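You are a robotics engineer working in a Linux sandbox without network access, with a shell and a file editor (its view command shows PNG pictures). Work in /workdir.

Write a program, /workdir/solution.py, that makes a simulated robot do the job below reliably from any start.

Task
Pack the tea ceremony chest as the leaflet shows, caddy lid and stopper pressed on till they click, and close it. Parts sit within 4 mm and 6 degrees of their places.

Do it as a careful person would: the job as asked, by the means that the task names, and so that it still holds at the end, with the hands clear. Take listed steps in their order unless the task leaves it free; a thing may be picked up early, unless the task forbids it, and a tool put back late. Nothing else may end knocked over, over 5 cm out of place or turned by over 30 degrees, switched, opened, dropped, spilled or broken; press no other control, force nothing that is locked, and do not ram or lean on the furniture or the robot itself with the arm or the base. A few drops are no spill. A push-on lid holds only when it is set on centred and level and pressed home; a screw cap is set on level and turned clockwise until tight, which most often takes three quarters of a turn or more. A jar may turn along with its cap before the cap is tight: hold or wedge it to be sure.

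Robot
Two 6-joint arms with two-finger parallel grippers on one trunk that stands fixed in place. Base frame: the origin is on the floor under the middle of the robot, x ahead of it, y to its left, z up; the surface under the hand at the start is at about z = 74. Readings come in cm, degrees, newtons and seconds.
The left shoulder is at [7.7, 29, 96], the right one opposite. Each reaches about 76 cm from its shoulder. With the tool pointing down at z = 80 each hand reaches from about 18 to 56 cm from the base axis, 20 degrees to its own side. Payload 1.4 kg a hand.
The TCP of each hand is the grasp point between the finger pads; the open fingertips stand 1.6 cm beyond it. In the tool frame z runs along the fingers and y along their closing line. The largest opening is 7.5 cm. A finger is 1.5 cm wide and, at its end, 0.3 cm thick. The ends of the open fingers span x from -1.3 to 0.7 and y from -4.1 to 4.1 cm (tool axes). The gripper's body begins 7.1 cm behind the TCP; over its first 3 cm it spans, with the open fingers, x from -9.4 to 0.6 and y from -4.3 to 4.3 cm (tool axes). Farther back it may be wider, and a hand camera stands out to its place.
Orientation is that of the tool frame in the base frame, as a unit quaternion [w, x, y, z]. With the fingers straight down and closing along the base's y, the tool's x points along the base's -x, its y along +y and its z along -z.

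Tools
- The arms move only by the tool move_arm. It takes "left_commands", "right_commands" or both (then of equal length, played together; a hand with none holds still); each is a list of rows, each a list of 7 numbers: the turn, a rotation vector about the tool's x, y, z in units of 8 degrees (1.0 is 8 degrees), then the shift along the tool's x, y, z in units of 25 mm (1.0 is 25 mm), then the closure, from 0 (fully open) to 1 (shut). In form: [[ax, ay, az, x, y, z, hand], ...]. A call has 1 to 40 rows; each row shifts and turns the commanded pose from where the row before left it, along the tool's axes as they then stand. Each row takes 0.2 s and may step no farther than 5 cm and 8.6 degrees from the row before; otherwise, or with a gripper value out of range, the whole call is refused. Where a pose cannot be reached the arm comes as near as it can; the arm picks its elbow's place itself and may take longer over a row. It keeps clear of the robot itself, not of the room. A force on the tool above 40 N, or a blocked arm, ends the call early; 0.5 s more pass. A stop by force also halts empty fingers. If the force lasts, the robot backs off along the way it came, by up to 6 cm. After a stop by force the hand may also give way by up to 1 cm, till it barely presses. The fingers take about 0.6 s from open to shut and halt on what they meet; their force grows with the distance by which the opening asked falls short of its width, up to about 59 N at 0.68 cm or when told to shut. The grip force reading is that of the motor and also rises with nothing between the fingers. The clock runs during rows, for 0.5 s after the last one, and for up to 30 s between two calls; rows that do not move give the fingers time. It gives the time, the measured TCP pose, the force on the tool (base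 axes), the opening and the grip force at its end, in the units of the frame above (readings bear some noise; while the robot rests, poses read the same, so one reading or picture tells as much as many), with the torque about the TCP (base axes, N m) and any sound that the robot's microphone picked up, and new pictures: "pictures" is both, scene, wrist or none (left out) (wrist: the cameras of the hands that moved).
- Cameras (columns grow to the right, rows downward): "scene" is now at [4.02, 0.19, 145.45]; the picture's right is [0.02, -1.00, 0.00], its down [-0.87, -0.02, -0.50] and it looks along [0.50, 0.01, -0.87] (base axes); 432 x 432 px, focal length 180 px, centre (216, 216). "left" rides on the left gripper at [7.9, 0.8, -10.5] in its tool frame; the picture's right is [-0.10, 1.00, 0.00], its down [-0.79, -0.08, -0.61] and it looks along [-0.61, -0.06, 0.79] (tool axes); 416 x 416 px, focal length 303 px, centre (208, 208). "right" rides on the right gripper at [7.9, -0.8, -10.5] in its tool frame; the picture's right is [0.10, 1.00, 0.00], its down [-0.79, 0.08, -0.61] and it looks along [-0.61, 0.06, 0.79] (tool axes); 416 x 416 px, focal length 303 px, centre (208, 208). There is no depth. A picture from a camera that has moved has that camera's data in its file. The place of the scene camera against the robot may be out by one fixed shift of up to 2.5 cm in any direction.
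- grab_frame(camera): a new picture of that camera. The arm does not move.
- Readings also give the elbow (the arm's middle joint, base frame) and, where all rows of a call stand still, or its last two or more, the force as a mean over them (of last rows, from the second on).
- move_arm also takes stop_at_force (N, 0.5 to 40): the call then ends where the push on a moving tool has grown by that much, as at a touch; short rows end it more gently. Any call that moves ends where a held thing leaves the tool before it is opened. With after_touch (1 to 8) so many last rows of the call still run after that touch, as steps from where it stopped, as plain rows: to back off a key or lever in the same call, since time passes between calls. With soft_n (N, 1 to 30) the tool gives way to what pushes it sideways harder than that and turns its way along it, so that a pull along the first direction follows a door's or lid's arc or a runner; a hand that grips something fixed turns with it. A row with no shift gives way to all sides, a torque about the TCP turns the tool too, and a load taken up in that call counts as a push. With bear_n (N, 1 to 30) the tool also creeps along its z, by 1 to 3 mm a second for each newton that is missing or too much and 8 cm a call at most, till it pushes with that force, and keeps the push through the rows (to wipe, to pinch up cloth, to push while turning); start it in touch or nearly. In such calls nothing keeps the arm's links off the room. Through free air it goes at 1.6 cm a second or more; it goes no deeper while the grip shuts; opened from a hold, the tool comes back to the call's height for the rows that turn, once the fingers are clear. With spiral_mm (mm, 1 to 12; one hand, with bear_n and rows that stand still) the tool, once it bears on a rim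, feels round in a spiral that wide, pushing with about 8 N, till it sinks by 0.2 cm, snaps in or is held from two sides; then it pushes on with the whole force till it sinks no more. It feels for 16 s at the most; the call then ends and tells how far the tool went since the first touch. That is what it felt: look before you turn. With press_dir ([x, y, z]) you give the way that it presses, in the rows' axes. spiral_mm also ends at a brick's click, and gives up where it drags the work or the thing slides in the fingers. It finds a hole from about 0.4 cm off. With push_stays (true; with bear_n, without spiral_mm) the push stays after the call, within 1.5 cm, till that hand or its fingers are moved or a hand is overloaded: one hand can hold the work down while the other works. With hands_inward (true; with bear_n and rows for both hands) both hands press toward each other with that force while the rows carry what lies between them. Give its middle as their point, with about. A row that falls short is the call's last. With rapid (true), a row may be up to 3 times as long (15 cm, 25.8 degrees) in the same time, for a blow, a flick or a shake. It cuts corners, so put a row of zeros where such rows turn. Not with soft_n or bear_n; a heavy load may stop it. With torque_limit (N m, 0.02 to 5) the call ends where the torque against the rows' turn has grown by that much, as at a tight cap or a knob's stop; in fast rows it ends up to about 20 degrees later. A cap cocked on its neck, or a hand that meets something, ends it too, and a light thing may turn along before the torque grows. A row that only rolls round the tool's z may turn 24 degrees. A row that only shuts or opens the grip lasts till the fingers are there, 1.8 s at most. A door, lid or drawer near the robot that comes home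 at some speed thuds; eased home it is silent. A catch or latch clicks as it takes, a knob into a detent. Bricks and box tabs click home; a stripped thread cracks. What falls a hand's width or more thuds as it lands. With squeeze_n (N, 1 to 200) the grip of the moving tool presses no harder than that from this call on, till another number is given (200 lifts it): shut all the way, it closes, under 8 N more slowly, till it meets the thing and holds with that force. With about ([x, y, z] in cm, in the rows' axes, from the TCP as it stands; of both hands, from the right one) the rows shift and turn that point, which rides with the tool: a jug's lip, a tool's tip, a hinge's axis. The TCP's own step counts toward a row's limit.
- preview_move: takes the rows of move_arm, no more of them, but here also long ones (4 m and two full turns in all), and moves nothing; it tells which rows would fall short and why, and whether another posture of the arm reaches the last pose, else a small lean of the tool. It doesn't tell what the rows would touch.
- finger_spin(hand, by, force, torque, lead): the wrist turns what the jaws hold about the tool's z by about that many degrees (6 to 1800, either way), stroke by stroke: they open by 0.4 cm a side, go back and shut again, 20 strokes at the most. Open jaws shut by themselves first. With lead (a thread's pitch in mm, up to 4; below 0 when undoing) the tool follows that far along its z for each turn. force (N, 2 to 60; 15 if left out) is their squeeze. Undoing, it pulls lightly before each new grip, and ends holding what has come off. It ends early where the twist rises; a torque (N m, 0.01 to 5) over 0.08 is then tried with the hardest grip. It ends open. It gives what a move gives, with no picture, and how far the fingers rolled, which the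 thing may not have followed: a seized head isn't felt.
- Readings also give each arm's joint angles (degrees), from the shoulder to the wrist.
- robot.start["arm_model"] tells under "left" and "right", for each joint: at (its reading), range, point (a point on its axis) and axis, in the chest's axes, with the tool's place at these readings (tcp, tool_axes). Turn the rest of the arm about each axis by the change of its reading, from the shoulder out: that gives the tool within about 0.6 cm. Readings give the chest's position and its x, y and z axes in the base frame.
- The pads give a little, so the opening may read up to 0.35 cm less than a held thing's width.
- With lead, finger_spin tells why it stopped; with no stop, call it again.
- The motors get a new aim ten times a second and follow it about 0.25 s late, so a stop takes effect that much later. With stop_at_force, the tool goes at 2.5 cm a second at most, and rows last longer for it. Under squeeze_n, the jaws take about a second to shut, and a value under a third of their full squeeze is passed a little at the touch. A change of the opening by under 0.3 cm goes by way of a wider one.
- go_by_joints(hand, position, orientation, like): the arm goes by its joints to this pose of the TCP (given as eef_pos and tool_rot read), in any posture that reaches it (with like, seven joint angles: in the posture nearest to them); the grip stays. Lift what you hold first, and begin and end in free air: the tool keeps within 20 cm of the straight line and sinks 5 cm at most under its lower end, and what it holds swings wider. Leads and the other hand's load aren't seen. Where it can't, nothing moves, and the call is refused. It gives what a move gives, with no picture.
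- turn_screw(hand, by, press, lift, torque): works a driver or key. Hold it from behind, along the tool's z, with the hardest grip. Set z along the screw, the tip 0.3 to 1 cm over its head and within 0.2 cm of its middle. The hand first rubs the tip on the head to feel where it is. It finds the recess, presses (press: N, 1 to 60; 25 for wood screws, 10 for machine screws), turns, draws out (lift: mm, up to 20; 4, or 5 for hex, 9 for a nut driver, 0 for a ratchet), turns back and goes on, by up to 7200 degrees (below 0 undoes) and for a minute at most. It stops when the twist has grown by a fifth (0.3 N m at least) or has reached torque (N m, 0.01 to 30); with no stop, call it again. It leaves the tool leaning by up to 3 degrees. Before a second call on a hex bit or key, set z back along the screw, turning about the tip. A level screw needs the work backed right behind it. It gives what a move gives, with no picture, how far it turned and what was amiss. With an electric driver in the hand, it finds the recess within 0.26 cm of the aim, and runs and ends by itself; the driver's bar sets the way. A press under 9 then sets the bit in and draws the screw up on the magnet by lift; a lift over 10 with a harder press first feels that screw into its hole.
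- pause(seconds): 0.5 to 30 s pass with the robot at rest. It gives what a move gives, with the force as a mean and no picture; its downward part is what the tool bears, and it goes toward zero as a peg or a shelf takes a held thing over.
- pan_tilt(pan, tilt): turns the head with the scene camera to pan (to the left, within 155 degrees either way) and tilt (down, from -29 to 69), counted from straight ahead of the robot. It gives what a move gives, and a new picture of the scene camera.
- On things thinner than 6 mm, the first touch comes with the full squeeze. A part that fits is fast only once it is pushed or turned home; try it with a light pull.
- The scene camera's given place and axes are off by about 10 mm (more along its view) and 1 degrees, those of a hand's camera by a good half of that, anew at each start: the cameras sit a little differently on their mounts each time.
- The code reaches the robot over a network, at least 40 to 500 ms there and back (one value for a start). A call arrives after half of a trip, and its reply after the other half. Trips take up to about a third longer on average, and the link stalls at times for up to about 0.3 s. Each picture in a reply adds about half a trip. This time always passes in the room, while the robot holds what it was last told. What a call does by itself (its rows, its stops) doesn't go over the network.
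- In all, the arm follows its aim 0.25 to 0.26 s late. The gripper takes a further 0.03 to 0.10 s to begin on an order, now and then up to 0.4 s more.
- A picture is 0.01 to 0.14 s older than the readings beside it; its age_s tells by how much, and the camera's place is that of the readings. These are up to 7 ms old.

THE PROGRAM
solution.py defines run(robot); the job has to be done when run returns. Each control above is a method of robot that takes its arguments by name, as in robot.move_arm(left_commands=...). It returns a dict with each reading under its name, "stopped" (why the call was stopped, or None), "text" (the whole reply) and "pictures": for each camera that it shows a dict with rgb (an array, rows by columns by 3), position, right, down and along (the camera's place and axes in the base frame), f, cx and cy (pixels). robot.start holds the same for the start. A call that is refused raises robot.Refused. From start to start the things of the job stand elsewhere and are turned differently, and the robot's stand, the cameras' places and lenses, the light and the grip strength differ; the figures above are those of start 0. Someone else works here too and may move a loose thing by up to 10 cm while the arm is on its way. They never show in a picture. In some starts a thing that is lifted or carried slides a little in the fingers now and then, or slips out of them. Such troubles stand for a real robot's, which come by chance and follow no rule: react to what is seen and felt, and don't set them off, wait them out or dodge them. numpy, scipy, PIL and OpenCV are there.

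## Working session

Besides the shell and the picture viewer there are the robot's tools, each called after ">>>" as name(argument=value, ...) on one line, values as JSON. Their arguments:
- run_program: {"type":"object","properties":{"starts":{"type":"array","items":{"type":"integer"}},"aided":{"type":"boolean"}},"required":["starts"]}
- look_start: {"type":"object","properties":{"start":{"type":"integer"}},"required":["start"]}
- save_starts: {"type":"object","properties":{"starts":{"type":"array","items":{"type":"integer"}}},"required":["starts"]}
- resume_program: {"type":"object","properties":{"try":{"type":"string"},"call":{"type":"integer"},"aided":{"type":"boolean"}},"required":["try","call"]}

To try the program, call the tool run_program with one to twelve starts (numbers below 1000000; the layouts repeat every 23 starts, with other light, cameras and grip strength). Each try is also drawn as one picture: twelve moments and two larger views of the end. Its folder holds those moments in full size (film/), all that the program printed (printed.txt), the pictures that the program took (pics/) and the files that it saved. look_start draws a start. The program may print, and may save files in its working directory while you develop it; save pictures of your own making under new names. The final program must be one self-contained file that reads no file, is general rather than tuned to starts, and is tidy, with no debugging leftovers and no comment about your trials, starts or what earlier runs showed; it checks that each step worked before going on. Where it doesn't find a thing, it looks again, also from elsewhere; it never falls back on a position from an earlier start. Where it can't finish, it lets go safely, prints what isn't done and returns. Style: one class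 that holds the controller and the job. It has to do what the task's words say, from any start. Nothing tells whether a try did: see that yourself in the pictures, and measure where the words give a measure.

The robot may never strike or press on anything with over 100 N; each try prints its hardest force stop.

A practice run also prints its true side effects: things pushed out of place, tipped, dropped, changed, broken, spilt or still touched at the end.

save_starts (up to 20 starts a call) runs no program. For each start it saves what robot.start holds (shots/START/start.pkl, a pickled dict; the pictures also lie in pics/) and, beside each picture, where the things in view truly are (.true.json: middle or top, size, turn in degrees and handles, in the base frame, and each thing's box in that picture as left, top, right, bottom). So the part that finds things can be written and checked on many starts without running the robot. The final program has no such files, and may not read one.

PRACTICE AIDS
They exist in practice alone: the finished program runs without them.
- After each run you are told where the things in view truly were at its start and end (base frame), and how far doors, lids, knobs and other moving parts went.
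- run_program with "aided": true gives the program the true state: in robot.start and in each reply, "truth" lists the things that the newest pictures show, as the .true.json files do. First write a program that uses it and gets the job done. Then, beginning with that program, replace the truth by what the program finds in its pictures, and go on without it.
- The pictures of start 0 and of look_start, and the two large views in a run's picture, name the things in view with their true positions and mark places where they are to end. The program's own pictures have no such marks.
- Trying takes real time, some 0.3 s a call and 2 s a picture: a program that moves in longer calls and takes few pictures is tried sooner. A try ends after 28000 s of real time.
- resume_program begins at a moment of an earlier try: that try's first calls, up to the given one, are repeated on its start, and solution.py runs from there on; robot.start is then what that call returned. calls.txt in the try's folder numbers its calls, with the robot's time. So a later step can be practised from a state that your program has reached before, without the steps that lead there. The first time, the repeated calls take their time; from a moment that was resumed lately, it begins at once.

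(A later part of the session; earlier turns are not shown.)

```bash
cd /workdir; cat src/b_parts.py src/c_colour.py src/e_class.py; cat tools/t_rivet.py; cat src/z_dev.py
```

```text
PARTS = {
    "board": part("green", block(17, 0, 1, stretch=20, looks=[(0, 0.99), (17, 1), (0, 1.01)]),
                  ring(1.0, 1.38, 1, 1.78, at=(-11.6, -17.05)), ring(0.62, 1.0, 1, 1.48, at=(-4.5, -32.6)), strict=0.95),
    "chest": part("wood", solid([(0, 0), (7.5, 0), (7.5, 8.6), (7.0, 8.6), (7.0, 0.62), (0, 0.62)], stretch=3.6),
                  ring(2.34, 2.74, 0.7, 1.22, at=(0, 5.2)), ring(2.09, 2.49, 0.7, 1.22, at=(3.3, -6.6)),
                  ring(1.99, 2.39, 0.7, 1.22, at=(-3.3, -7.0)), ring(1.39, 1.79, 0.7, 1.22, at=(-4.0, -1.8))),
    "tier": part("wood", solid([(0, 0), (6.85, 0), (6.85, 0.6), (7.5, 0.6), (7.5, 3.2), (6.9, 3.2), (6.9, 0.62),
                                (0, 0.62)], stretch=3.6), block(0.3, 0.7, 2.48, stretch=5.7),
                 *(ring(1.05, 1.35, 0.7, 1.12, at=(x, 0), stretch=7.6, gap=6) for x in (-3.6, 3.6))),
    "lid": part("wood", solid([(0, 0), (6.8, 0), (6.8, 0.6), (7.5, 0.6), (7.5, 1.2), (0, 1.2)], stretch=3.6),
                block(0.74, 1.2, 2.6, stretch=3.7)),
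    "bowl": part("celadon", solid([(0, 0), (2.25, 0), (2.25, 0.7), (3.55, 1.35), (4.47, 2.6), (4.72, 4.0), (4.8, 5.4),
                                   (4.74, 5.54), (4.6, 5.6), (4.46, 5.54), (4.4, 5.4), (4.3, 4.0), (4.0, 2.8),
                                   (3.3, 1.8), (2.9, 1.6), (0, 1.6)])),
    "pad": part("purple", block(2.1, 0, 0.88)),
    "jar": part("blue", solid([(0, 0), (1.9, 0), (1.88, 2.7), (1.54, 3.5), (1.0, 4.0), (1.0, 5.0), (0.67, 5.0),
                               (0.67, 0.3), (0, 0.3)])),
    "caddy": part("red tea", solid([(0, 0), (1.64, 0), (2.08, 0.7), (2.28, 2.0), (2.3, 2.71), (1.95, 2.72),
                                    (1.63, 3.05), (1.63, 3.1), (0, 3.1)]), patches=ends("red", "tea", 3.1)),
    "cap": part("red", solid([(0, 0.6), (2.0, 0.6), (2.0, 0), (2.33, 0), (2.34, 0.8), (2.04, 1.58), (0.9, 1.88),
                              (0, 2.0)]), patches=ends("red", "red", 2.0)),
    "fan": part("orange", block(0.9, 0, 1.6, stretch=7.6), patches=[
        patch("wood straw" if x and y > 0 else "orange", (0.9 * x, y, 0.8 + 0.8 * z), (0, 1.6, 0), (x, 0, z))
        for y in (-5.5, 5.5) for x, z in ((1, 0), (-1, 0), (0, 1), (0, -1))]),
    "holder": part("pink", solid([(0, 0), (1.31, 0), (1.3, 3.96), (0.99, 3.96), (0.99, 0.6), (0.8, 0.4), (0, 0.4)])),
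    "case": part("brown", solid([(0, 0), (0.66, 0), (0.86, 0.22), (0.86, 1.44), (0.66, 1.66), (0, 1.66)], stretch=7.57),
                 block(0.66, 1.5, 1.69, stretch=0.87, looks=[(0, 1.68), (0.66, 1.69), (0, 1.7)])),
    "tube": part("black grey", solid([(0, 0), (1.99, 0), (1.99, 5.0), (1.69, 5.0), (1.69, 0.6), (1.5, 0.4), (0, 0.4)]),
                 patches=ends("grey", "black", 5.0)),
    "whisk": part("straw", solid([(0, 0), (1.0, 0), (1.35, 0.35), (1.5, 0.95), (1.35, 1.9), (0.9, 3.5), (0.89, 6.8),
                                  (0, 6.8)]), strict=0.15),
    "stopper": part("straw", solid([(0, 0), (0.55, 0), (0.55, 0.68), (0.88, 0.68), (0.89, 2.2), (0, 2.2)])),
    "linen": part("white", block(0.86, 0, 6.0), strict=0.12),
}

# The wooden boxes, each with the height of its upper rim.
RIMS = {"chest": 8.6, "tier": 3.2, "lid": 1.2}

# Parts that are the same either way up.
REVERSIBLE = ("pad", "linen")

# Marks on top that tell which way round a part lies: their y, and their shade in millimetre cells
# as seen from the robot.  They are the fan's rivet and the writing on the case.
MARKS = {
    "fan": (7.5, ["########", "###++###", "##.  .##", "#+    +#", "#+    +#", "##.  .##", "###++###", "########"]),
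    "case": (0.0, ["   .++..++.  .+ .+    ", "  .+######+..+#++#++. ", "    +####.  +####++++ ",
                   "    .####+   +###. .+ ", "  .+######+..###++.++ ", "  .+######+.+##+..+++ ",
                   "   .++###+. +#+   .++ ", "   .++++++. .++   .++ ", "   ..++. ..  .+  .++. "]),
}


# Ranges of log red/green, log blue/green and log brightness, once the board has BOARD_COLOUR.
BOARD_COLOUR = np.array([103.0, 124.0, 109.0])
COLOURS = {
    "green": [(-0.35, -0.09), (-0.30, 0.02), (3.0, 5.2)],
    "wood": [(-0.03, 0.35), (-0.65, -0.03), (3.2, 9.0)],
    "celadon": [(-0.13, -0.02), (-0.26, 0.02), (4.1, 9.0)],
    "purple": [(0.12, 0.70), (0.22, 1.20), (2.5, 9.0)],
    "blue": [(-0.70, -0.02), (0.12, 1.20), (2.5, 9.0)],
    "tea": [(-0.50, -0.05), (-1.50, -0.45), (3.0, 9.0)],
    "red": [(0.55, 3.00), (-0.30, 0.08), (2.5, 9.0)],
    "orange": [(0.40, 1.00), (-1.80, -0.26), (3.0, 9.0)],
    "brown": [(0.14, 0.48), (-0.42, -0.07), (2.8, 5.0)],
    "pink": [(0.14, 0.75), (-0.10, 0.18), (3.0, 9.0)],
    "black": [(-0.40, 0.35), (-0.35, 0.35), (0.0, 3.6)],
    "grey": [(-0.12, 0.15), (-0.25, 0.25), (3.4, 4.5)],
    "straw": [(0.00, 0.50), (-1.20, -0.36), (3.4, 9.0)],
    "white": [(-0.06, 0.07), (-0.07, 0.12), (4.3, 9.0)],
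}


def likeness(rgb, colours):
    """How well pixels agree with any of some named colours, in 0..1."""
    r, g, b = np.moveaxis(np.log(rgb + 8, dtype=np.float32), -1, 0)
    measures = (r - g, 0.04), (b - g, 0.04), ((r + g + b) / 3, 0.5)
    margins = [np.min([np.minimum(value - low, high - value) / soft
                       for (value, soft), (low, high) in zip(measures, COLOURS[colour])], 0) for colour in colours]
    return np.minimum(np.clip(np.add(margins, 0.5), 0, 1).sum(0), 1)


def white_balance(views):
    """Gains that give the green board its standard colour in one camera's views."""
    rgb = np.vstack([flatten(view, view.rgb, TABLE)[flatten(view, view.clear, TABLE) > 0.9] for view in views])
    r, g, b = np.log(rgb + 8).T
    green = (r + b - 2 * g < -0.22) & (r - g < -0.03) & (b - g > -0.35) & (g > 4)
    return BOARD_COLOUR / np.median(rgb[green], 0) if green.sum() > 200 else np.ones(3)


# How little is known at first about each kind of strain, joint by joint, and how much is left over.
STRAIN_DOUBT = np.array([[0.6, 0.7, 0.7, 2.0, 1.7, 2.4], [0.1, 0, 0, 0.15, 0.12, 0.12],
                         [0, 0.05, 0.08, 0.5, 0.5, 0.5], [0, 0, 0, 0.15, 0.15, 0.15]]) * DEG
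STRAIN_USUAL = np.outer([0, -0.13, -0.02, -0.13, 0], np.ones(6)) * DEG
DRIFT = 0.12 * DEG

# By what share a camera may steadily misjudge the distance of each part from its size.
DEPTH_DOUBT = np.array([0.015 * (name not in ("board", *RIMS)) for name in PARTS])


class Packer:
    """Drives both arms, keeps track of the parts and does the job."""

    def __init__(self, robot):
        self.robot, self.troubles = robot, (RuntimeError, ValueError, LookupError, robot.Refused)
        self.state = read_state(robot.start, None)
        self.covariance = np.zeros((0, 0))
        self.arms = {hand: Record(command=self.state.q[hand], leads=np.zeros((6, 2)), opening=WIDE,
                                  doubt=BAND_DOUBT, lost=True, sliding=False, errors=STRAIN_USUAL.copy(),
                                  slot=self.new_slot(np.r_[STRAIN_DOUBT.ravel(), np.full(6, DRIFT)]),
                                  depth_errors=0 * DEPTH_DOUBT, depth_slot=self.new_slot(DEPTH_DOUBT))
                     for hand in SIDE}
        self.nodes, self.gains, self.reserved, self.done = {}, {}, [], []
        self.box, self.clicks, self.tours, self.aims = "chest", 0, 0, {name: [np.zeros(3)] for name in PLACES}
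        self.missing, self.unread, self.last_found = set(), set(), None
        self.chest_left_at, self.mishaps = np.zeros(2), []
        for hand in SIDE:
            self.put(hand + " base", pose(shoulder(hand), (0, -0.7 * DEG, 0)) @ pose(-shoulder(hand)))
            self.loosen(hand + " base", (1.2, 0.5, 0.4), (0.3 * DEG, 0.5 * DEG, 0), pose(shoulder(hand)))
            mount = inverse(forward(hand, self.state.q[hand])[0]) @ camera_pose(robot.start["pictures"][hand])
            self.put(hand + " camera", self.at(hand) @ mount, hand)
            self.loosen(hand + " camera", (0.35, 0.35, 0.7), 0.35 * DEG)

from lib import *
from snapview import *
def rivet(T,v,known):
    span=.05*np.arange(-13,14);x,y=np.meshgrid(span,span);pts=apply(T,np.dstack([x,y+7.5,1.6+0*x]))
    rgb=sample(v.rgb,project(v,pts));o=rgb[...,0]-rgb[...,2];o=np.float32(1-o/np.median(o))
    b=cv2.GaussianBlur(o,(0,0),3)[7:-7,7:-7];i,j=np.add(np.unravel_index(b.argmax(),b.shape),7);r=np.hypot(x-x[i,j],y-y[i,j])
    ring=np.median(o[(r>.38)&(r<.55)])
    return .25*((o[r<.38]-ring)/(1-ring)).sum(),rgb
def one(tag):
    l=load(tag);S=pickle.load(open('/workdir/runs/%s/snaps.pkl'%tag,'rb'));ks=sorted(S);out=[];n='fan'
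    tr=lambda i,n:next((t for j in range(i,-1,-1) for t in l[j][2].get('truth') or [] if SH.get(t['name'])==n),None)
    N=open('/workdir/runs/%s/notes.txt'%tag).read().split('\n')
    seen=[ks[0]]+[int(x.split()[0]) for x in N if 'see %s True'%n in x];first=([int(x.split()[0]) for x in N if '== '+n in x]+[0])[0]
    for i in [*range(1,ks[0]+1),*range(first,seen[-1]+1)]:
        if not l[i][2].get('pictures'): continue
        k=min(j for j in seen if j>=i);P=Packer.__new__(Packer);vars(P).update(pickle.loads(S[k]))
        if P.nodes[n].parent in SIDE or not tr(i,n) or tr(i,n)['centre']!=tr(k,n)['centre']: continue
        if not hasattr(P.arms['left'],'depth_slot'):
            for a in P.arms.values(): a.depth_errors,a.depth_slot=0*DEPTH_DOUBT,P.new_slot(DEPTH_DOUBT)
        j=max(j for j in range(i+1) if 'left_eef_pos' in l[j][2]);P.advance(read_state(l[j][2],P.state))
        for v in P.views_of(l[i][2]):
            P.track('board',v);P.track(n,v)
            for r in (0,180):
                T=turned_over(n,P.at(n),(0,r*DEG,0));s=mark_strength(n,T,[v],P.parts(n));d=v.pose[:3,3]-apply(T,A([0,MARKS[n][0],1.6]))
                if s>.45: out.append((tag[-2:],i,tr(i,n)['tilt'],r,norm(d),unit(d)@T[:3,2],s,*rivet(T,v,P.parts(n))))
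    return out
if __name__=='__main__':
    from multiprocessing import Pool
    R=sum(Pool(2).map(one,sys.argv[1:]),[]);ims=[]
    top=[x for x in R if x[2]<30];print('top',len(top),np.percentile([x[7] for x in top],[0,10,25,50,90,100]))
    for x in [x for x in R if x[2]>=30]+sorted(top,key=lambda x:x[7])[:12]:
        im=cv2.resize(x[8].clip(0,255).astype(np.uint8)[...,::-1],(110,110));im=np.vstack([im,np.zeros((28,110,3),np.uint8)])
        cv2.putText(im,'%s:%d t%d r%d'%x[:4],(0,121),0,.36,(255,255,255));cv2.putText(im,'%.0f %.1f %.1f A%.1f'%x[4:8],(0,134),0,.36,(255,255,255));ims.append(im)
    montage(ims,10)


import pickle as _pk, time as _time, traceback as _tb
np.set_printoptions(precision=2, suppress=True, linewidth=170)
_SH={'tea chest':'chest','matcha bowl':'bowl','purple pad':'pad','red caddy':'caddy','black tube':'tube','bamboo whisk':'whisk','blue sweets jar':'jar','pink holder':'holder','linen roll':'linen','upper tier':'tier','scoop case':'case','folded hand fan':'fan','chest lid':'lid','caddy lid':'cap','straw stopper':'stopper','green work board':'board'}
import os as _os, resource as _res
class _Disk:
    def __init__(s, f): s.name, s.f, s.n = f, None, 0
    def __len__(s): return s.n
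    def append(s, x):
        s.f = s.f or open(s.name + '.part', 'wb'); _pk.dump(x, s.f); s.n += 1
    def finish(s, kind):
        s.f.close(); f = open(s.name + '.part', 'rb'); _pk.dump(kind(_pk.load(f) for _ in range(s.n)), open(s.name, 'wb')); _os.remove(s.name + '.part')
_D = Record(notes=[], truth={}, log=_Disk('log.pkl'), clock=0, fits=[], snaps=_Disk('snaps.pkl'), P=None, last={})
def _say(*a): _D.notes.append('%d %.0fs ' % (len(_D.log) - 1, _D.clock) + ' '.join(map(str, a)))
class _Rec:
    def __init__(s, robot):
        s._r = robot; s.start = robot.start; s.Refused = robot.Refused; _D.log.append(('start', {}, robot.start))
    def __getattr__(s, n):
        def f(**k):
            try: r = getattr(s._r, n)(**k)
            except Exception as e: _D.log.append((n, k, {'refused': str(e)})); _say('   REFUSED', n, str(e)[:200]); raise
            _D.log.append((n, k, r)); _D.clock = r.get('clock', _D.clock)
            if 'clock' in r and 'left_eef_pos' in r: _D.last = r
            for t in r.get('truth') or []:
                if t['name'] in _SH: _D.truth[_SH[t['name']]] = t
            odd = {a: b for a, b in r.items() if not a.startswith(('left', 'right', 'chest', 'head ')) and a not in ('text', 'clock', 'pictures', 'truth') and b or 'reach' in a}
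            if odd and n == 'move_arm': _say('   ODD', str(odd)[:300])
            return r
        return f
def _wrap(name, after=None, before=None):
    f = getattr(Packer, name)
    def g(s, *a, **k):
        n = len(_D.log)
        if before: before(s, *a, **k)
        try: r = f(s, *a, **k)
        except RuntimeError as e:
            if not getattr(e, 'said', 0): _say('   ERR', name, e); e.said = 1
            raise
        if after: after(s, r, len(_D.log) - n, *a, **k)
        return r
    setattr(Packer, name, g)
_fit = fit
def fit(*a):
    r = _fit(*a); _D.fits.append('%s%.0f/%d' % (a[4][0].hand[0], 100 * r.match, r.count) if r else '-'); return r
def _rel(s, n):
    if n not in PLACES: return ''
    b, at = PLACES[n][:2]; E = pose(-np.array(at)) @ inverse(placed(s.at('chest'), s.at(b)[:3, 3])) @ s.at(n); m = apply(E, PARTS[n].middle)
    o = 'bel %s t%.1f' % (np.r_[m[:2], E[2, 3]], tilt_of(E) / DEG); T = _D.truth
    if not PARTS[n].round: o += ' y%.1f' % (yaw_of(E) / DEG)
    if n in T and b in T and 'chest' in T:
        d = yawed(-(T['chest']['yaw'] + 90) * DEG)[:3, :3] @ np.r_[np.subtract(T[n]['centre'], T[b]['centre'])[:2], T[n]['foot_top_z'][0] - T[b]['foot_top_z'][0]] - at
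        o += ' TRUE %s t%d' % (d, T[n]['tilt']) + ('' if PARTS[n].round else ' y%d' % (T[n]['yaw'] - T['chest']['yaw']))
    return o
def _snap(s): _D.snaps.append((len(_D.log) - 1, _pk.dumps({k: v for k, v in vars(s).items() if k != 'robot'})))
def _mark(s, what, hand, tool):
    n = s.held(hand)
    _say('  @' + what, 'tool', s.at(hand)[:3, 3] - tool[:3, 3], 'F', _D.last[hand + '_wrist_force'], _rel(s, n) if n and norm((s.at(n) - s.at('chest'))[:2, 3]) < 10 else '')
Packer.mark = _mark
_wrap('confirm', lambda s, r, c, n, v, *a: (_say('    see', n, r, *_D.fits[:-len(v)] or _D.fits, _rel(s, n) if norm((s.at(n) - s.at('chest'))[:2, 3]) < 10 else ''), _snap(s)), lambda *a: _D.fits.clear())
_wrap('settle', lambda s, r, c, h, g, p, *a: _say('    settle', c, apply(s.at(h), np.array(p)) - apply(g, np.array(p))))
_wrap('pick', lambda s, r, c, n, p: _say('  picked', n, r, 'w %.2f' % s.state.opening[p.hand]),
      lambda s, n, p: _say(' pick', n, p.hand, 'h%.1f p%.0f' % (apply(p.tool, PAD)[2], np.arctan2(-p.tool[2, 0], -p.tool[2, 2]) / DEG), 'last' if p.last else 'stage', 'at', s.at(n)[:3, 3], 't%.0f' % (tilt_of(s.at(n)) / DEG), 'TRUE', *[_D.truth.get(n, {}).get(k) for k in ('centre', 'tilt')]))
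_wrap('sits', lambda s, r, c, n: c and _say(' SITS', n, r, _rel(s, n)))
_wrap('search', lambda s, r, c, n: _say(' searched', n, c, s.at(n)[:3, 3], 'TRUE', _D.truth.get(n, {}).get('centre')))
_wrap('candidates', lambda s, r, c, n, *a: _say('   cand', n, *['%.2f %s t%.0f' % (f.score, f.pose[:3, 3].round(1), tilt_of(f.pose) / DEG) for f in r[:3]]))
_wrap('watch', lambda s, r, c, h, *a, **k: r or _say('   NOWATCH', h))
_wrap('persist', None, lambda s, n, step, *a: (step.__name__ != 'pack' or _say('==', n, step.__name__), _snap(s)))
for _n in ('set_down', 'move', 'draw_near', 'recover'): _wrap(_n)
_wrap('park', None, lambda s, h, *a: _say('    park', h, *a))
_wrap('rake', None, lambda s, n: _say(' rake', n))
_run = run
def run(robot):
    t = _time.time()
    try: _run(_Rec(robot))
    except Exception: print(_tb.format_exc()[-160:]); _say(_tb.format_exc()[-900:])
    finally:
        open('notes.txt', 'w').write('\n'.join(_D.notes) + '\n')
        print('real %.0f cpu %.0f MB %.0f' % (_time.time() - t, _time.process_time(), _res.getrusage(0).ru_maxrss / 1e3))
        _D.log.finish(list); _D.snaps.finish(dict)
```

```bash
cd /workdir; cat src/d_plans.py src/h_plan.py
```

```text
# ---------------------------------------------------------------------------------- grips

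# The middle of the rounded end of a finger, and its very tip, in tool axes.
PAD = np.array([0.05, 0.0, 0.85])
TIP = np.array([0.25, 0.0, 1.58])

# Where the pads may take each part: distance from its middle, height, width there, a price, and for a bar
# the angles round its length.  A bar that lies far off is taken aslant; a box held by its wall is only slid along.
BAR_SPOTS = [(0, 1.12, 1.8, 0), (0, 1.5, 1.8, 2), (0, 1.6, 1.7, 1, 90, 180, 270), (0, 1.5, 2.1, 8, 20, -20)]
SPOTS = {
    "chest": [(7.25, 7.0, 0.5, 0)],
    "tier": [(0, 1.7, 0.6, 0), (7.2, 2.1, 0.6, 0)],
    "lid": [(0, 2.33, 1.5, 0)],
    "fan": BAR_SPOTS,
    "case": BAR_SPOTS,
    "bowl": [(4.55, 4.7, 0.45, 0)],
    "pad": [(0, 1.05, 4.2, 0)],
    "caddy": [(0, 2.3, 4.6, 0), (0, 1.8, 4.5, 0.6)],
    "cap": [(0, 1.07, 4.6, 0)],
    "stopper": [(0, 1.75, 1.78, 0), (0, 1.05, 1.78, 0.6)],
    "jar": [(0, 4.75, 2.0, 0.2), (0, 2.0, 3.76, 0), (0, 1.1, 3.76, 0.3)],
    "tube": [(0, 4.4, 3.96, 0.4), (0, 3.7, 3.96, 0), (0, 2.5, 3.96, 0), (0, 1.1, 3.96, 0.4)],
    "holder": [(0, 3.3, 2.6, 0.2), (0, 2.4, 2.6, 0), (0, 1.1, 2.6, 0.4)],
    "whisk": [(0, 5.75, 1.8, 0), (0, 4.4, 1.8, 0), (0, 1.1, 3.0, 1.0)],
    "linen": [(0, 4.8, 1.72, 0), (0, 3.0, 1.72, 0)],
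}

# How much wider than a part the fingers must be able to open.
SLACK = 0.7

# The room that a hand should have to spare, and the least that will do where there is no other way.
ROOMY, TIGHT = 0.05, -0.25


@lru_cache(None)
def symmetries(name):
    """The turns that leave a part as it was."""
    count = 36 if PARTS[name].round else 2 if name in ("tier", "lid") else 1
    turns = [yawed(2 * np.pi * k / count) for k in range(count)]
    return np.array(turns + [turned_over(name, T, (np.pi, 0, 0)) for T in turns if name in REVERSIBLE])


def turn_prices(name):
    """A price for each of a part's symmetries: a box is turned end for end only where nothing else will do."""
    return 2.0 * (name in RIMS) * np.arange(len(symmetries(name)))


@lru_cache(None)
def grips(name, sliding):
    """All ways to hold a part, to carry it or to slide it: tool poses in the part's frame, with their widths and prices."""
    shape, ways = PARTS[name], []
    pitches = list(range(-60, 150 if shape.round else 50, 5))
    if shape.round and name not in ("bowl", *REVERSIBLE):
        pitches += [*range(-180, -60, 10), *range(150, 180, 10)]
    for out, height, width, price, *rolls in (spot for spot in SPOTS[name] if (spot[0] > 7) == sliding):
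        balls, spot = hand_balls(width + SLACK), (0, out, height) if shape.round else (-out, 0, height)
        for roll in rolls or [0]:
            for heading in (0, 180) if name == "bowl" else (0,) if shape.round else (-90, 90):
                for pitch in pitches:
                    short = yawed(heading * DEG)[:3, 0] * (-0.95 if name == "bowl" else 0.35) * np.sin(pitch * DEG) ** 3
                    tool = (turned_over(name, np.eye(4), (0, roll * DEG, 0))
                            @ aim(spot - short, heading * DEG, pitch * DEG) @ pose(-PAD))
                    if (distance(name, np.eye(4), apply(tool, balls[:, :3])) > balls[:, 3] + 0.05).all():
                        ways.append((tool, width, price + np.interp(pitch, (-20, 0, 15, 25, 85), (2, 0.8, 0, 0, 1))))
    tools, widths, prices = map(np.array, zip(*ways))
    return Record(tools=tools, widths=widths, prices=prices)


def body_gaps(tools, balls):
    """How far balls that ride on the tool are from the robot's stand and from the posts under its shoulders."""
    x, y, z = np.moveaxis(apply(tools, balls[:, :3]), -1, 0)
    post = np.sqrt((x - 6) ** 2 + (abs(y) - 30) ** 2 + (z - 96.5).clip(0) ** 2) - 8.5
    return np.minimum(np.max([x - 18, abs(y) - 45, z - 86.5], 0), post) - balls[:, 3]


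def gaps(tools, balls, parts):
    """How far balls that ride on the tool are from the table, from some parts and from the robot's body."""
    return np.minimum(clearance(apply(tools, balls[:, :3]), parts) - balls[:, 3], body_gaps(tools, balls) - 0.6)


def kept_off(hand, q):
    """Joint angles like q, but with the hand moved out till it is clear of the robot's body."""
    tools = np.array([pose((far, 0, far / 3)) for far in np.arange(0, 18, 0.5)]) @ forward(hand, q)[0]
    steps = (body_gaps(tools, OPEN_HAND).min(1) > 0.6).argmax()
    return q + (joints_for(hand, tools[steps]) - joints_for(hand, tools[0]) if steps else 0)


def way_out(tool):
    """The steepest way up along which the fingers pass what lies between them."""
    return unit(UP - tool[2, 1] * tool[:3, 1])


def rise_for(name, T, parts):
    """How far a part must go straight up from a pose to be clear of all that is close round it."""
    points = apply(T, PARTS[name].points)
    tops = [apply(where, PARTS[other].points)[:, 2].max() for other, where in parts.items()
            if distance(other, where, points).min() < 2.5]
    return max([4.5] + [top + 1.5 - points[:, 2].min() for top in tops])


def depth_under(name, T, parts):
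    """How far a part can go straight down from a pose till it meets something."""
    depths = np.arange(0, 50, 0.25)
    points = apply(T, PARTS[name].points) - depths[:, None, None] * UP
    return depths[(clearance(points, parts).min(1) < 0.05).argmax()]


def free_map(parts, reserved):
    """For each cell of the map, its signed distance from all parts and from some kept areas."""
    free = np.ones(MAP_SHAPE, np.uint8)
    areas = [apply(T, body.edges[:, :3]) for name, T in parts.items() for body in PARTS[name].solids[name == "board":]]
    for area in areas + reserved:
        cv2.fillConvexPoly(free, cv2.convexHull(map_pixels(area).round().astype(np.int32)), 0)
    return MAP_CELL * (cv2.distanceTransform(free, cv2.DIST_L2, 5) - cv2.distanceTransform(1 - free, cv2.DIST_L2, 5))


def map_pixels(points):
    return ((points[..., :2] - MAP_CORNER) / MAP_CELL)[..., ::-1]


def free_spots(name, turn, parts, reserved, near, count):
    """Points, well apart, on bare level ground where a part that is turned like this has room."""
    board, shape = parts["board"], PARTS[name]
    spots = apply(board, np.mgrid[-15:14:2, -55:56:1, 0:1].reshape(3, -1).T)
    outline = np.vstack([size * (shape.points[::2] - shape.middle) for size in (0.3, 0.65, 1)]) @ turn[:3, :3].T
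    points = spots[:, None] + outline
    off_board = (abs(apply(inverse(board), points)[..., :2]) - PARTS["board"].high[:2]).max(-1)
    apart = sample(free_map(parts, reserved), map_pixels(points)).min(1)
    room = np.minimum(apart, 1 + np.maximum(off_board.min(1), -off_board.max(1)))
    spots[:, 2] = ground(board, spots)
    worth, chosen = np.minimum(room, 4.5) + 0.2 * np.minimum(apart, 12) - 0.06 * norm(spots[:, :2] - near), []
    for spot in spots[[k for k in np.argsort(-worth) if room[k] > 1.5]]:
        if len(chosen) < count and all(norm(spot - other) > 8 for other in chosen):
            chosen.append(spot)
    return chosen


def stages(name, T, parts, reserved):
    """Ways to set a part down for a new grip, the plain ones first: where it is let go and where it comes to rest."""
    shape, yaws = PARTS[name], [yawed(yaw_of(parts["board"]) + 45 * DEG * k) for k in range(8)]
    turns = [(turn, turn) for turn in (yaws[:1] if shape.round else yaws[:3] + yaws[-1:] if name in RIMS else yaws)]
    if tilt_of(T) > 60 * DEG:
        lying = T if tilt_of(T) < 120 * DEG else pose(turn=(0, np.pi / 2, 0))
        turns += [(turn @ lying, turn @ lying) for turn in yaws] if shape.round else [
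            (turn @ pose(turn=(0, (rest + lean) * DEG, 0)), turn @ pose(turn=(0, rest * DEG, 0)))
            for turn in yaws[::2] for rest, lean in ((0, 32), (0, -32), (90, 32))]
        turns += [(turn @ pose(turn=(0, 8 * DEG, 0)), turn) for turn in yaws[::2] if name == "stopper"]

    def standing(turn, spot):
        middle = about_middle(name, spot, turn)
        return shifted(middle, UP * (spot[2] - apply(middle, shape.points)[:, 2].min() + 0.05))

    own = np.copysign(28, T[1, 3])
    return [(standing(let_go, spot + 0.8 * UP * tilt_of(inverse(rest) @ let_go)), standing(rest, spot))
            for let_go, rest in turns for side, count in ((own, 4), (-own, 1))
            for spot in free_spots(name, rest, parts, reserved, (40, side), count + 4 * (shape.round and rest[2, 2] > 0.9))]


def misfit(name, T, goal):
    """How far a part's middle is from where another pose has it, and by what angle it is off."""
    middle = PARTS[name].middle
    if PARTS[name].round:
        angle = tilt_of(inverse(goal) @ T)
        angle = min(angle, np.pi - angle) if name in REVERSIBLE else angle
    else:
        angle = min(norm(twist_of(inverse(goal @ turn) @ T)[3:]) for turn in symmetries(name))
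    return norm(apply(T, middle) - apply(goal, middle)), angle


def raised(hand, q, height):
    """Joint angles like q, but lifted at the shoulder till the tool is about that high."""
    for _ in range(25):
        if forward(hand, q)[0][2, 3] < height:
            q = np.clip(q + np.array([0, -2, 0, 2, 0, 0]) * DEG, JOINT_LOW + 2 * DEG, JOINT_HIGH - 2 * DEG)
    return q


def rounded(hand, corners):
    """A joint path through some corners, which it cuts a little."""
    path = np.vstack([np.linspace(a, b, 12) for a, b in zip(corners, corners[1:])])
    for _ in range(8):
        path[1:-1] = (path[:-2] + path[1:-1] + path[2:]) / 3
    path[1:-1] = [kept_off(hand, q) for q in path[1:-1]]
    return path


# The leaflet's steps: what each part goes into, where, and how far it slides in at the end.
PLACES = {
    "tube": ("chest", (3.3, -6.6, 0.62), 0.6),
    "bowl": ("chest", (0, 5.2, 0.62), 0.6),
    "holder": ("chest", (-4.0, -1.8, 0.62), 0.6),
    "jar": ("chest", (-3.3, -7.0, 0.62), 0.6),
    "stopper": ("jar", (0, 0, 4.32), 0.68),
    "pad": ("bowl", (0, 0, 1.6), 0),
    "whisk": ("tube", (0, 0, 0.4), 4.6),
    "caddy": ("bowl", (0, 0, 2.48), 0),
    "linen": ("holder", (0, 0, 0.4), 3.6),
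    "cap": ("caddy", (0, 0, 2.7), 0.5),
    "tier": ("chest", (0, 0, 8.0), 0.6),
    "fan": ("tier", (-3.6, 0, 0.62), 0.5),
    "case": ("tier", (3.6, 0, 0.62), 0.5),
    "lid": ("tier", (0, 0, 2.6), 0.6),
}
CLICKING = ("stopper", "cap")

# Offsets at which a part is tried on its seat.
DITHER = np.array([[0, 0, 0]] * 2 + [size * yawed(2.4 * k)[:3, 0] for k, size in enumerate(np.linspace(0.1, 0.2, 8))])

# Where the hands reach the open boxes well: within some distance of a point.
WORK_SPOTS = {"chest": ((39.0, -2.0), 0.0), "tier": ((6.0, 30.0), 45.0)}


    # -------------------------------------------------------------------------- planning

    def prices(self, hand, tools, opening, rise, parts, margin=ROOMY):
        """How awkward each of a stack of tool poses is: infinite if it, or the way up from it, cannot be had."""
        to_base = inverse(self.at(hand + " base"))
        q = np.array([joints_for(hand, to_base @ shifted(tools, height * UP)) for height in (0, rise)])
        room = joint_room(q - self.arms[hand].errors[0]).min(0)
        able = (room > 4 * DEG) & (tools[..., 2, 2] < -0.3)
        result = np.full(room.shape, np.inf)
        if able.any():
            tools, q, balls = tools[able], q[0][able], hand_balls(min(opening, WIDE))
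            near = {name: T for name, T in parts.items() if distance(name, T, tools[:, :3, 3]).min() < 20}
            spare = gaps(tools, balls, near) - 0.05 * (-balls[:, 2]).clip(0)
            spare = np.array([spare[:, balls[:, 2] > 0.5].min(1), spare[:, balls[:, 2] < 0.5].min(1),
                              clearance(wrist_motors(hand, tools, q), near).min(1) - 4.8])
            blind = hidden((tools @ self.nodes[hand + " camera"].local)[:, :3, 3], apply(tools, TIP[None]).mean(0)[0], near)
            result[able] = (np.where(spare.min(0) > margin, 2.5 * ((1 - spare).clip(0) ** 2).sum(0), np.inf) + blind
                            + 1.5 * (1 - room[able] / (25 * DEG)).clip(0) ** 2 + 2 * abs(tools[:, 2, 1])
                            + 0.15 * abs(q - self.state.q[hand]).max(-1) + 0.2 * abs(q[:, 5])
                            + sum(3 * np.exp(-(((tools - bad) / (0.5, 0.5, 0.5, 4)) ** 2).sum((1, 2))) for bad in self.mishaps))
        return result

    def options(self, name, T, ways, margin):
        """The price of holding a part at a pose: by hand, by grip, and by the part's symmetries."""
        parts = self.parts(name)
        tools, rise = T @ symmetries(name) @ ways.tools[:, None], rise_for(name, T, parts)
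        result = np.empty((2, *tools.shape[:2]))
        for k, hand in enumerate(SIDE):
            for width in set(ways.widths):
                chosen = ways.widths == width
                result[k, chosen] = self.prices(hand, tools[chosen], width + SLACK, rise, parts, margin)
        return result + ways.prices[:, None] / 2 + turn_prices(name)

    def plan(self, name, goals, sliding=False, margin=ROOMY):
        """The first move on the cheapest way to bring a part to one of some poses, or None.

        Gives the hand, the tool's pose in the part's frame, the width there, and where to set the part down.
        """
        ways, targets, stops = grips(name, sliding), list(zip(goals, goals)), None
        sunk = np.clip(-clearance(apply(self.at(name), PARTS[name].points), self.parts(name)).min() + 0.07, 0, 0.4)
        here = self.options(name, shifted(self.at(name), sunk * UP), ways, margin)
        onward = [self.options(name, goal, ways, margin).min(-1) for goal in goals]
        for _ in range(0 if sliding else 2):
            if (here.min(-1) + onward).min() < max(9, here.min() + np.min(onward) + 3):
                break
            stops = stops or [(stage, *[self.options(name, T, ways, margin).min(-1) for T in stage[:2 - np.allclose(*stage)]])
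                              for stage in stages(name, self.at(name), self.parts(name), self.reserved)]
            least = np.min(onward, 0)
            onward += [stop[1] + (stop[-1] + least).min() + 2 for stop in stops]
            targets += [stop[0] for stop in stops]
        total = here.min(-1) + onward
        target, side, way = np.unravel_index(total.argmin(), total.shape)
        if np.isfinite(total.min()):
            return Record(hand=list(SIDE)[side], tool=symmetries(name)[here[side, way].argmin()] @ ways.tools[way],
                          width=ways.widths[way], number=target, target=targets[target][0], rest=targets[target][1],
                          last=target < len(goals), sliding=sliding)
        return self.plan(name, goals, sliding, TIGHT) if margin > TIGHT else None

    def watch(self, hand, points, name, distances=(19, 23, 28, 34), eyes=(), others=()):
        """Bring a hand's camera to where it best sees some points of a part, from another side than some eyes.

        The other arm may be about to pass through some joint angles; the first of them is the one to watch.
        """
        middle, parts = points.mean(0), self.parts(name)
        bearing, mount = to_polar(hand, pose(middle))[0], self.nodes[hand + " camera"].local
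        tools = np.array([aim(middle, bearing + heading * DEG, pitch * DEG) @ pose(-apply(mount, far * np.array([aside, -0.28, 1])))
                          for heading in range(-100, 101, 20) for pitch in range(-30, 51, 10)
                          for far in distances for aside in (-0.3, 0, 0.3)])
        prices = 0.3 * self.prices(hand, tools, WIDE, 0, {})
        able = np.isfinite(prices) & (tools[:, 0, 3] > 23) & (tools[:, 2, 3] > (TABLE + 11 if others else self.safe_height() + 3.5))
        tools, places = tools[able], apply(tools[able], mount[:3, 3][None])
        sight, reach = unit(points - places), norm(points - places)
        other = self.body(OTHER[hand], *others[:1], fingers=True)
        offsets = other[:, :3] - places
        along = sight @ np.swapaxes(offsets, 1, 2)
        depth = along.clip(0, reach[..., None])
        blocked = (norm(offsets)[:, None] ** 2 + depth * (depth - 2 * along) < other[:, 3].clip(0.6) ** 2).any(-1)
        x, y, z = np.moveaxis(apply(inverse(tools @ mount), points), -1, 0)
        blocked |= (abs(x) > np.where(y < -0.1 * z, 0.64, 0.25) * z) | (abs(y + 0.16 * z) > 0.48 * z)
        alike = np.max([unit(middle - places[:, 0]) @ unit(middle - eye) for eye in (middle, *eyes)], 0).clip(0.5)
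        prices = prices[able] + 3 * blocked.mean(1) + 0.04 * reach.mean(1) + 0.2 * reach.std(1) * bool(others) + 1.5 * alike
        best, least = None, np.inf
        for k in np.argsort(prices):
            if prices[k] > least - 0.1:
                break
            price = prices[k] + 3 * (hidden(points, places[k, 0], parts) & ~blocked[k]).mean()
            q = self.motor_joints(hand, tools[k])
            if (price < least and gaps(tools[k], OPEN_HAND, self.parts()).min() > 2.5
                    and self.arm_gap(hand, [q], others) > ARM_GAP + 0.5
                    and (not self.held(OTHER[hand]) or self.arm_gap(hand, self.route(hand, q)[2:]) > ARM_GAP - 0.5)):
                best, least = tools[k], price
        if best is not None:
            self.arms[hand].opening = WIDE
            self.travel(hand, best)
        return best is not None
```

```bash
cd /workdir; cat src/i_handle.py
```

```text
    # -------------------------------------------------------------------------- handling

    def widest(self, name, tool, width):
        """The widest useful opening with which the fingers have room round a part."""
        openings = np.minimum(width + np.array([2.4, 1.7, 1.2, SLACK]), WIDE)
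        points = apply(tool, np.array([hand_balls(opening)[:-len(HAND_BALLS), :3] for opening in openings]))
        room = np.array([distance(other, T, points).min(1) for other, T in self.parts(name).items()])
        return openings[(room > np.minimum(0.3, room[:, -1:] - 0.05)).all(0).argmax()]

    def lift(self, hand, height):
        """Go straight up, by so much or as far as the arm can."""
        ends = [shifted(self.at(hand), rise * UP) for rise in np.arange(0.5, height + 0.3, 0.5)]
        angles = [self.motor_joints(hand, T) for T in ends]
        able = np.cumprod([joint_room(q) > DEG and q[2] > STRETCHED and body_gaps(T, OPEN_HAND).min() > 0
                           for q, T in zip(angles, ends)]).sum()
        if able:
            self.line(hand, ends[able - 1], free=False)

    def pick(self, name, plan):
        """Take hold of a part as planned.  False if it turns out to lie elsewhere."""
        hand, planned = plan.hand, self.at(name)
        tool, rise = planned @ plan.tool, rise_for(name, planned, self.parts(name))
        self.arms[hand].opening = self.widest(name, tool, plan.width)
        self.travel(hand, shifted(tool, rise * UP))
        for height in (1.6, 0):
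            self.shake(name, 0.05)
            if self.confirm(name, self.look(hand), 0.6 if height and name != self.last_found else 0.4) is False:
                self.lose(name, "is not where it was")
            off, angle = misfit(name, self.at(name), planned)
            goal = shifted(self.at(name) @ plan.tool, height * way_out(tool))
            if off > 0.7 or angle > 10 * DEG or joint_room(self.motor_joints(hand, goal)) < DEG:
                self.lift(hand, tool[2, 3] + rise - self.at(hand)[2, 3])
                return False
            self.line(hand, goal)
        for _ in range(2):
            self.settle(hand, self.at(name) @ plan.tool, PAD, (0.08, 0.04, DEG, DEG), 4)
            if norm(apply(self.at(hand) - self.at(name) @ plan.tool, PAD)) < 0.4:
                break
        else:
            self.mishaps.append(tool)
            self.lose(name, "is blocked from this side")
        self.set_opening(hand, 0)
        width = self.state.opening[hand]
        if not max(plan.width - 0.7, 0.05) < width < plan.width + 0.5:
            self.set_opening(hand, max(width, plan.width) + SLACK)
            self.mishaps.append(tool)
            self.lose(name, "was missed by the fingers")
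        error = twist_of(inverse(self.at(hand)) @ self.at(name) @ plan.tool)
        self.put(name, self.at(hand) @ nudge(error * [1, 0, 1, 0, 1, 0]) @ inverse(plan.tool), hand)
        self.shake(name, 0.22)
        if name == "bowl":
            self.loosen(name, 0.05, 7 * DEG, self.at(hand) @ pose(PAD))
        self.arms[hand].width, self.arms[hand].sliding = width, plan.sliding
        return True

    def let_go(self, hand, carrier):
        """Open the fingers round the part that they hold and draw them off it."""
        name = self.held(hand)
        self.relax(hand)
        self.attach(name, carrier)
        self.set_opening(hand, self.widest(name, self.at(hand), self.state.opening[hand] + 0.2))
        if abs(self.at(hand)[2, 1]) > 0.3:
            self.line(hand, shifted(self.at(hand), 2.5 * way_out(self.at(hand))), speed=0.2, free=False)
        self.lift(hand, max(4.5, rise_for(name, self.at(name), self.parts(name)) - 1))
        self.shake(name, 0.2)

    def set_down(self, hand, base, goal):
        """Bring a held part to a pose in the frame of another.  False if the present grip doesn't allow it.

        A part that sits so deep in the fingers that they would land first is let go a little higher.
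        """
        name = self.held(hand)
        entry = 0 if base in ("board", "bowl") else PLACES[name][2]
        for _ in range(3):
            parts = self.parts(name)
            rise = rise_for(name, self.at(base) @ goal, parts)
            for drop in (0, 0.2) if entry else (0, 0.2, 0.5, 1.0):
                spots = shifted(goal, drop * UP) @ symmetries(name)
                prices = turn_prices(name) + self.prices(hand, self.tool_for(name, base, spots),
                                                         self.arms[hand].width + SLACK, rise, parts, TIGHT)
                if np.isfinite(prices.min()):
                    break
            else:
                return False
            spot = spots[prices.argmin()]
            planned = self.tool_for(name, base, spot)
            self.travel(hand, shifted(planned, rise * UP))
            if base != "board":
                self.witness(hand, [shifted(planned, height * UP) for height in (entry + 0.3, -0.5, rise / 2)])
            self.shake(name, 0.12)
            self.look_again(name, base)
            if norm(apply(self.tool_for(name, base, spot), PAD) - apply(planned, PAD)) < 0.7:
                break
        self.line(hand, *(self.tool_for(name, base, spot, height) for height in (rise - 0.7, entry + 0.7)))
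        self.look_again(name, base)
        if base == "board":
            self.line(hand, self.tool_for(name, base, spot, -0.15), speed=0.2, free=False)
        else:
            self.insert(hand, base, spot, entry)
        self.let_go(hand, "board" if base == "board" else self.box)
        return True

    def tool_for(self, name, base, spot, height=0.0):
        """The tool pose that has a held part so high over a spot in the frame of another."""
        return shifted(self.at(base) @ spot @ inverse(self.nodes[name].local), height * UP)

    def look_again(self, name, base):
        """See anew how a part lies in its hand, and where the one is that it goes into."""
        hand = self.nodes[name].parent
        views = self.look(hand) if base == "board" else self.look(OTHER[hand], hand)
        if base != "board" and self.confirm(self.box, views) is False:
            self.lose(self.box, "is not where it was")
        for other in [name] if base in ("board", self.box) else [base, name]:
            self.confirm(other, views)

    def witness(self, hand, tools):
        """Bring the other hand's camera to watch this hand's part at the first of some poses, clear of them all."""
        name = self.held(hand)
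        points = apply(tools[0] @ self.nodes[name].local, PARTS[name].points[::6])
        self.watch(OTHER[hand], points, name, eyes=[apply(tools[0], self.nodes[hand + " camera"].local[:3, 3])],
                   others=[self.reach(hand, tool) for tool in tools])

    def insert(self, hand, base, spot, entry):
        """Lower a held part into its seat, trying a little to each side if it lands on the rim.

        The part passes the rim by the shoulder alone, so that the other joints' friction cannot lead it astray.
        """
        name = self.held(hand)
        foot = UP * PARTS[name].high[2] * (spot[2, 2] < 0)
        tolerances = (0.03, 0.15, DEG, 3 * DEG) if PARTS[name].round else (0.03, 0.15, 0.6 * DEG, 0.25 * DEG)
        for attempt, aside in enumerate(DITHER):
            point = apply(self.nodes[name].local, foot)
            swing = self.levers(hand, point)[:3, 1]
            slant = swing / swing[2]
            for _ in range(3):
                hover = shifted(self.tool_for(name, base, spot, entry), aside + 0.35 * slant)
                if norm(twist_of(inverse(self.at(hand)) @ hover)[3:]) > 13 * DEG:
                    raise RuntimeError("the %s has turned in the fingers" % name)
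                self.settle(hand, hover, point, tolerances, 8, slant)
                self.look_again(name, base)
                miss = apply(self.at(name) - self.at(base) @ spot, foot) - entry * UP - aside
                if norm(miss - miss[2] * slant) < 0.06:
                    break
            tool = self.tool_for(name, base, spot)
            drop = np.eye(6)[1] * (tool[2, 3] + entry - 0.2 - self.at(hand)[2, 3]) / swing[2]
            self.follow({hand: [self.state.q[hand] + share * drop for share in (0.3, 0.65, 1)]}, False)
            self.mark("dipped", hand, tool)
            for depth in (0.75, 1.1) if entry else ():
                self.line(hand, shifted(tool, (entry - depth) * UP), speed=0.2, free=False)
                self.mark("lowered", hand, tool)
                if self.at(hand)[2, 3] < tool[2, 3] + entry - 0.3:
                    break
            if self.at(hand)[2, 3] < tool[2, 3] + entry - 0.3 or not entry or name in CLICKING:
                if self.at(hand)[2, 3] > tool[2, 3] + 0.1:
                    self.line(hand, shifted(tool, -0.15 * UP), speed=0.2, free=False)
                    self.mark("home", hand, tool)
                seated = self.at(hand)[2, 3] < tool[2, 3] + 0.2 + 0.1 * attempt
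                if name not in CLICKING or self.press(hand, name, 14) or seated:
                    return
                self.relax(hand)
                self.shake(name, 0.15)
            self.lift(hand, 0.7)
        self.mishaps.append(tool)
        raise RuntimeError("the %s does not go into its seat" % name)

    def clicked(self, name):
        return self.clicks > CLICKING.index(name)

    def press(self, hand, name, most):
        """Press straight down on a part, harder and harder, up to so many newtons.  True once it clicks."""
        q, per_newton = self.state.q[hand], -0.01 * self.levers(hand, PAD)[2] / STIFFNESS
        for force in np.arange(3.5, most + 1, 3.5):
            if not self.clicked(name):
                self.send({hand: list(np.linspace(self.arms[hand].command, q + force * per_newton, 4)[1:])})
                self.mark("press %d" % force, hand, self.at(name))
        return self.clicked(name)

    def press_on(self, name):
        """Press a lid or stopper that sits on its place home with the shut fingertips."""
        top = apply(self.at(name), UP * PARTS[name].high[2])
        tools = np.array([aim(top, heading * DEG, pitch * DEG) @ pose(-TIP) for heading in range(0, 360, 15) for pitch in (0, 10, 20)])
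        prices = np.array([self.prices(hand, tools, 0, 6, self.parts(name)) for hand in SIDE])
        side, way = np.unravel_index(prices.argmin(), prices.shape)
        hand, tool = list(SIDE)[side], inverse(self.at(name)) @ tools[way]
        self.arms[hand].opening = 0.1
        self.travel(hand, shifted(tools[way], 6 * UP))
        for height in (1.5, 0.3):
            self.confirm(name, self.look(hand))
            self.line(hand, shifted(self.at(name) @ tool, height * UP))
        self.settle(hand, shifted(self.at(name) @ tool, 0.3 * UP), TIP, (0.06, 0.15, 2 * DEG, 3 * DEG), 4)
        self.line(hand, shifted(self.at(name) @ tool, -0.15 * UP), speed=0.2, free=False)
        self.press(hand, name, 25)
        self.relax(hand)
        self.lift(hand, 6)
        return self.sits(name) and self.clicked(name)

    def mark(self, what, hand, tool):
        pass

    def move(self, name, base, spots):
        """Take a part one move nearer to one of some spots in the frame of another.  True once it is there."""
        plan = self.plan(name, [self.at(base) @ spot for spot in spots])
        if plan is None:
            self.bring_in_reach(name)
            return False
        if not self.pick(name, plan):
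            return False
        self.lift(plan.hand, rise_for(name, self.at(name), self.parts(name)))
        self.confirm(name, self.look(plan.hand))
        base = base if plan.last else "board"
        if self.set_down(plan.hand, base, spots[plan.number] if plan.last else inverse(self.at(base)) @ plan.target):
            if base == "board":
                self.see_resting(name, plan.hand, self.at(name) @ inverse(plan.target) @ plan.rest)
            return plan.last
        self.set_aside(plan.hand)
        return False

    def see_resting(self, name, hand, T):
        """See how a part has come to rest that a hand has just left at about this pose."""
        tipped = misfit(name, self.at(name), T)[1] > 10 * DEG
        self.rest(name, T)
        if tipped or not self.confirm(name, self.look(hand)):
            self.search(name)

    def set_aside(self, hand):
        """Set a held part down on any free spot."""
        name = self.held(hand)
        for T, _ in stages(name, self.at(name), self.parts(name), self.reserved):
            if self.set_down(hand, "board", inverse(self.at("board")) @ T):
                return
        raise RuntimeError("there is no room to set the %s down" % name)

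    def rake(self, name):
        """Draw a part that is too far off to grip nearer, with the shut fingers laid over it."""
        points, parts = apply(self.at(name), PARTS[name].points), self.parts(name)
        middle = points.mean(0)
        hand = min(SIDE, key=lambda hand: norm(middle - shoulder(hand)))
        bearing, radius = to_polar(hand, pose(middle))[:2]
        out = yawed(bearing)[:3, 0]
        edge = np.r_[middle[:2], points[:, 2].max() - 0.55] + out * ((points - middle) @ out).max()
        beyond = np.repeat([1.2, 0.6, 0, -0.8, -1.6], 12)
        turns = [pose(turn=np.cross(out, UP) * lean * DEG) @ aim((0, 0, 0), bearing + heading * DEG, pitch * DEG)
                 for lean in (45, 50, 55) for heading in (-90, 90) for pitch in (5, 15)] * 5
        tools = np.array([placed(turn, edge + far * out) @ pose((0, 0, -1.55)) for turn, far in zip(turns, beyond)])
        prices = self.prices(hand, tools, 0, 4, parts) - 3 * beyond
        if radius < 52 or np.isinf(prices.min()):
            self.lose(name, "lies where no grip brings it to its place")
        tool = tools[prices.argmin()]
        way = 0.5 * np.cumprod([clearance(points - far * out + 0.5 * UP, parts).min() > 0.3
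                                for far in np.arange(1, 9, 0.5)]).sum()
        self.arms[hand].opening = 0
        self.travel(hand, shifted(tool, 4 * UP))
        self.confirm(name, self.look(hand))
        tool = shifted(tool, np.clip(apply(self.at(name), PARTS[name].points).mean(0) - middle, -1, 1) - 0.3 * UP)
        self.line(hand, tool, shifted(tool, -way * out), speed=0.2, free=False)
        self.lift(hand, 6)
        self.search(name)
```

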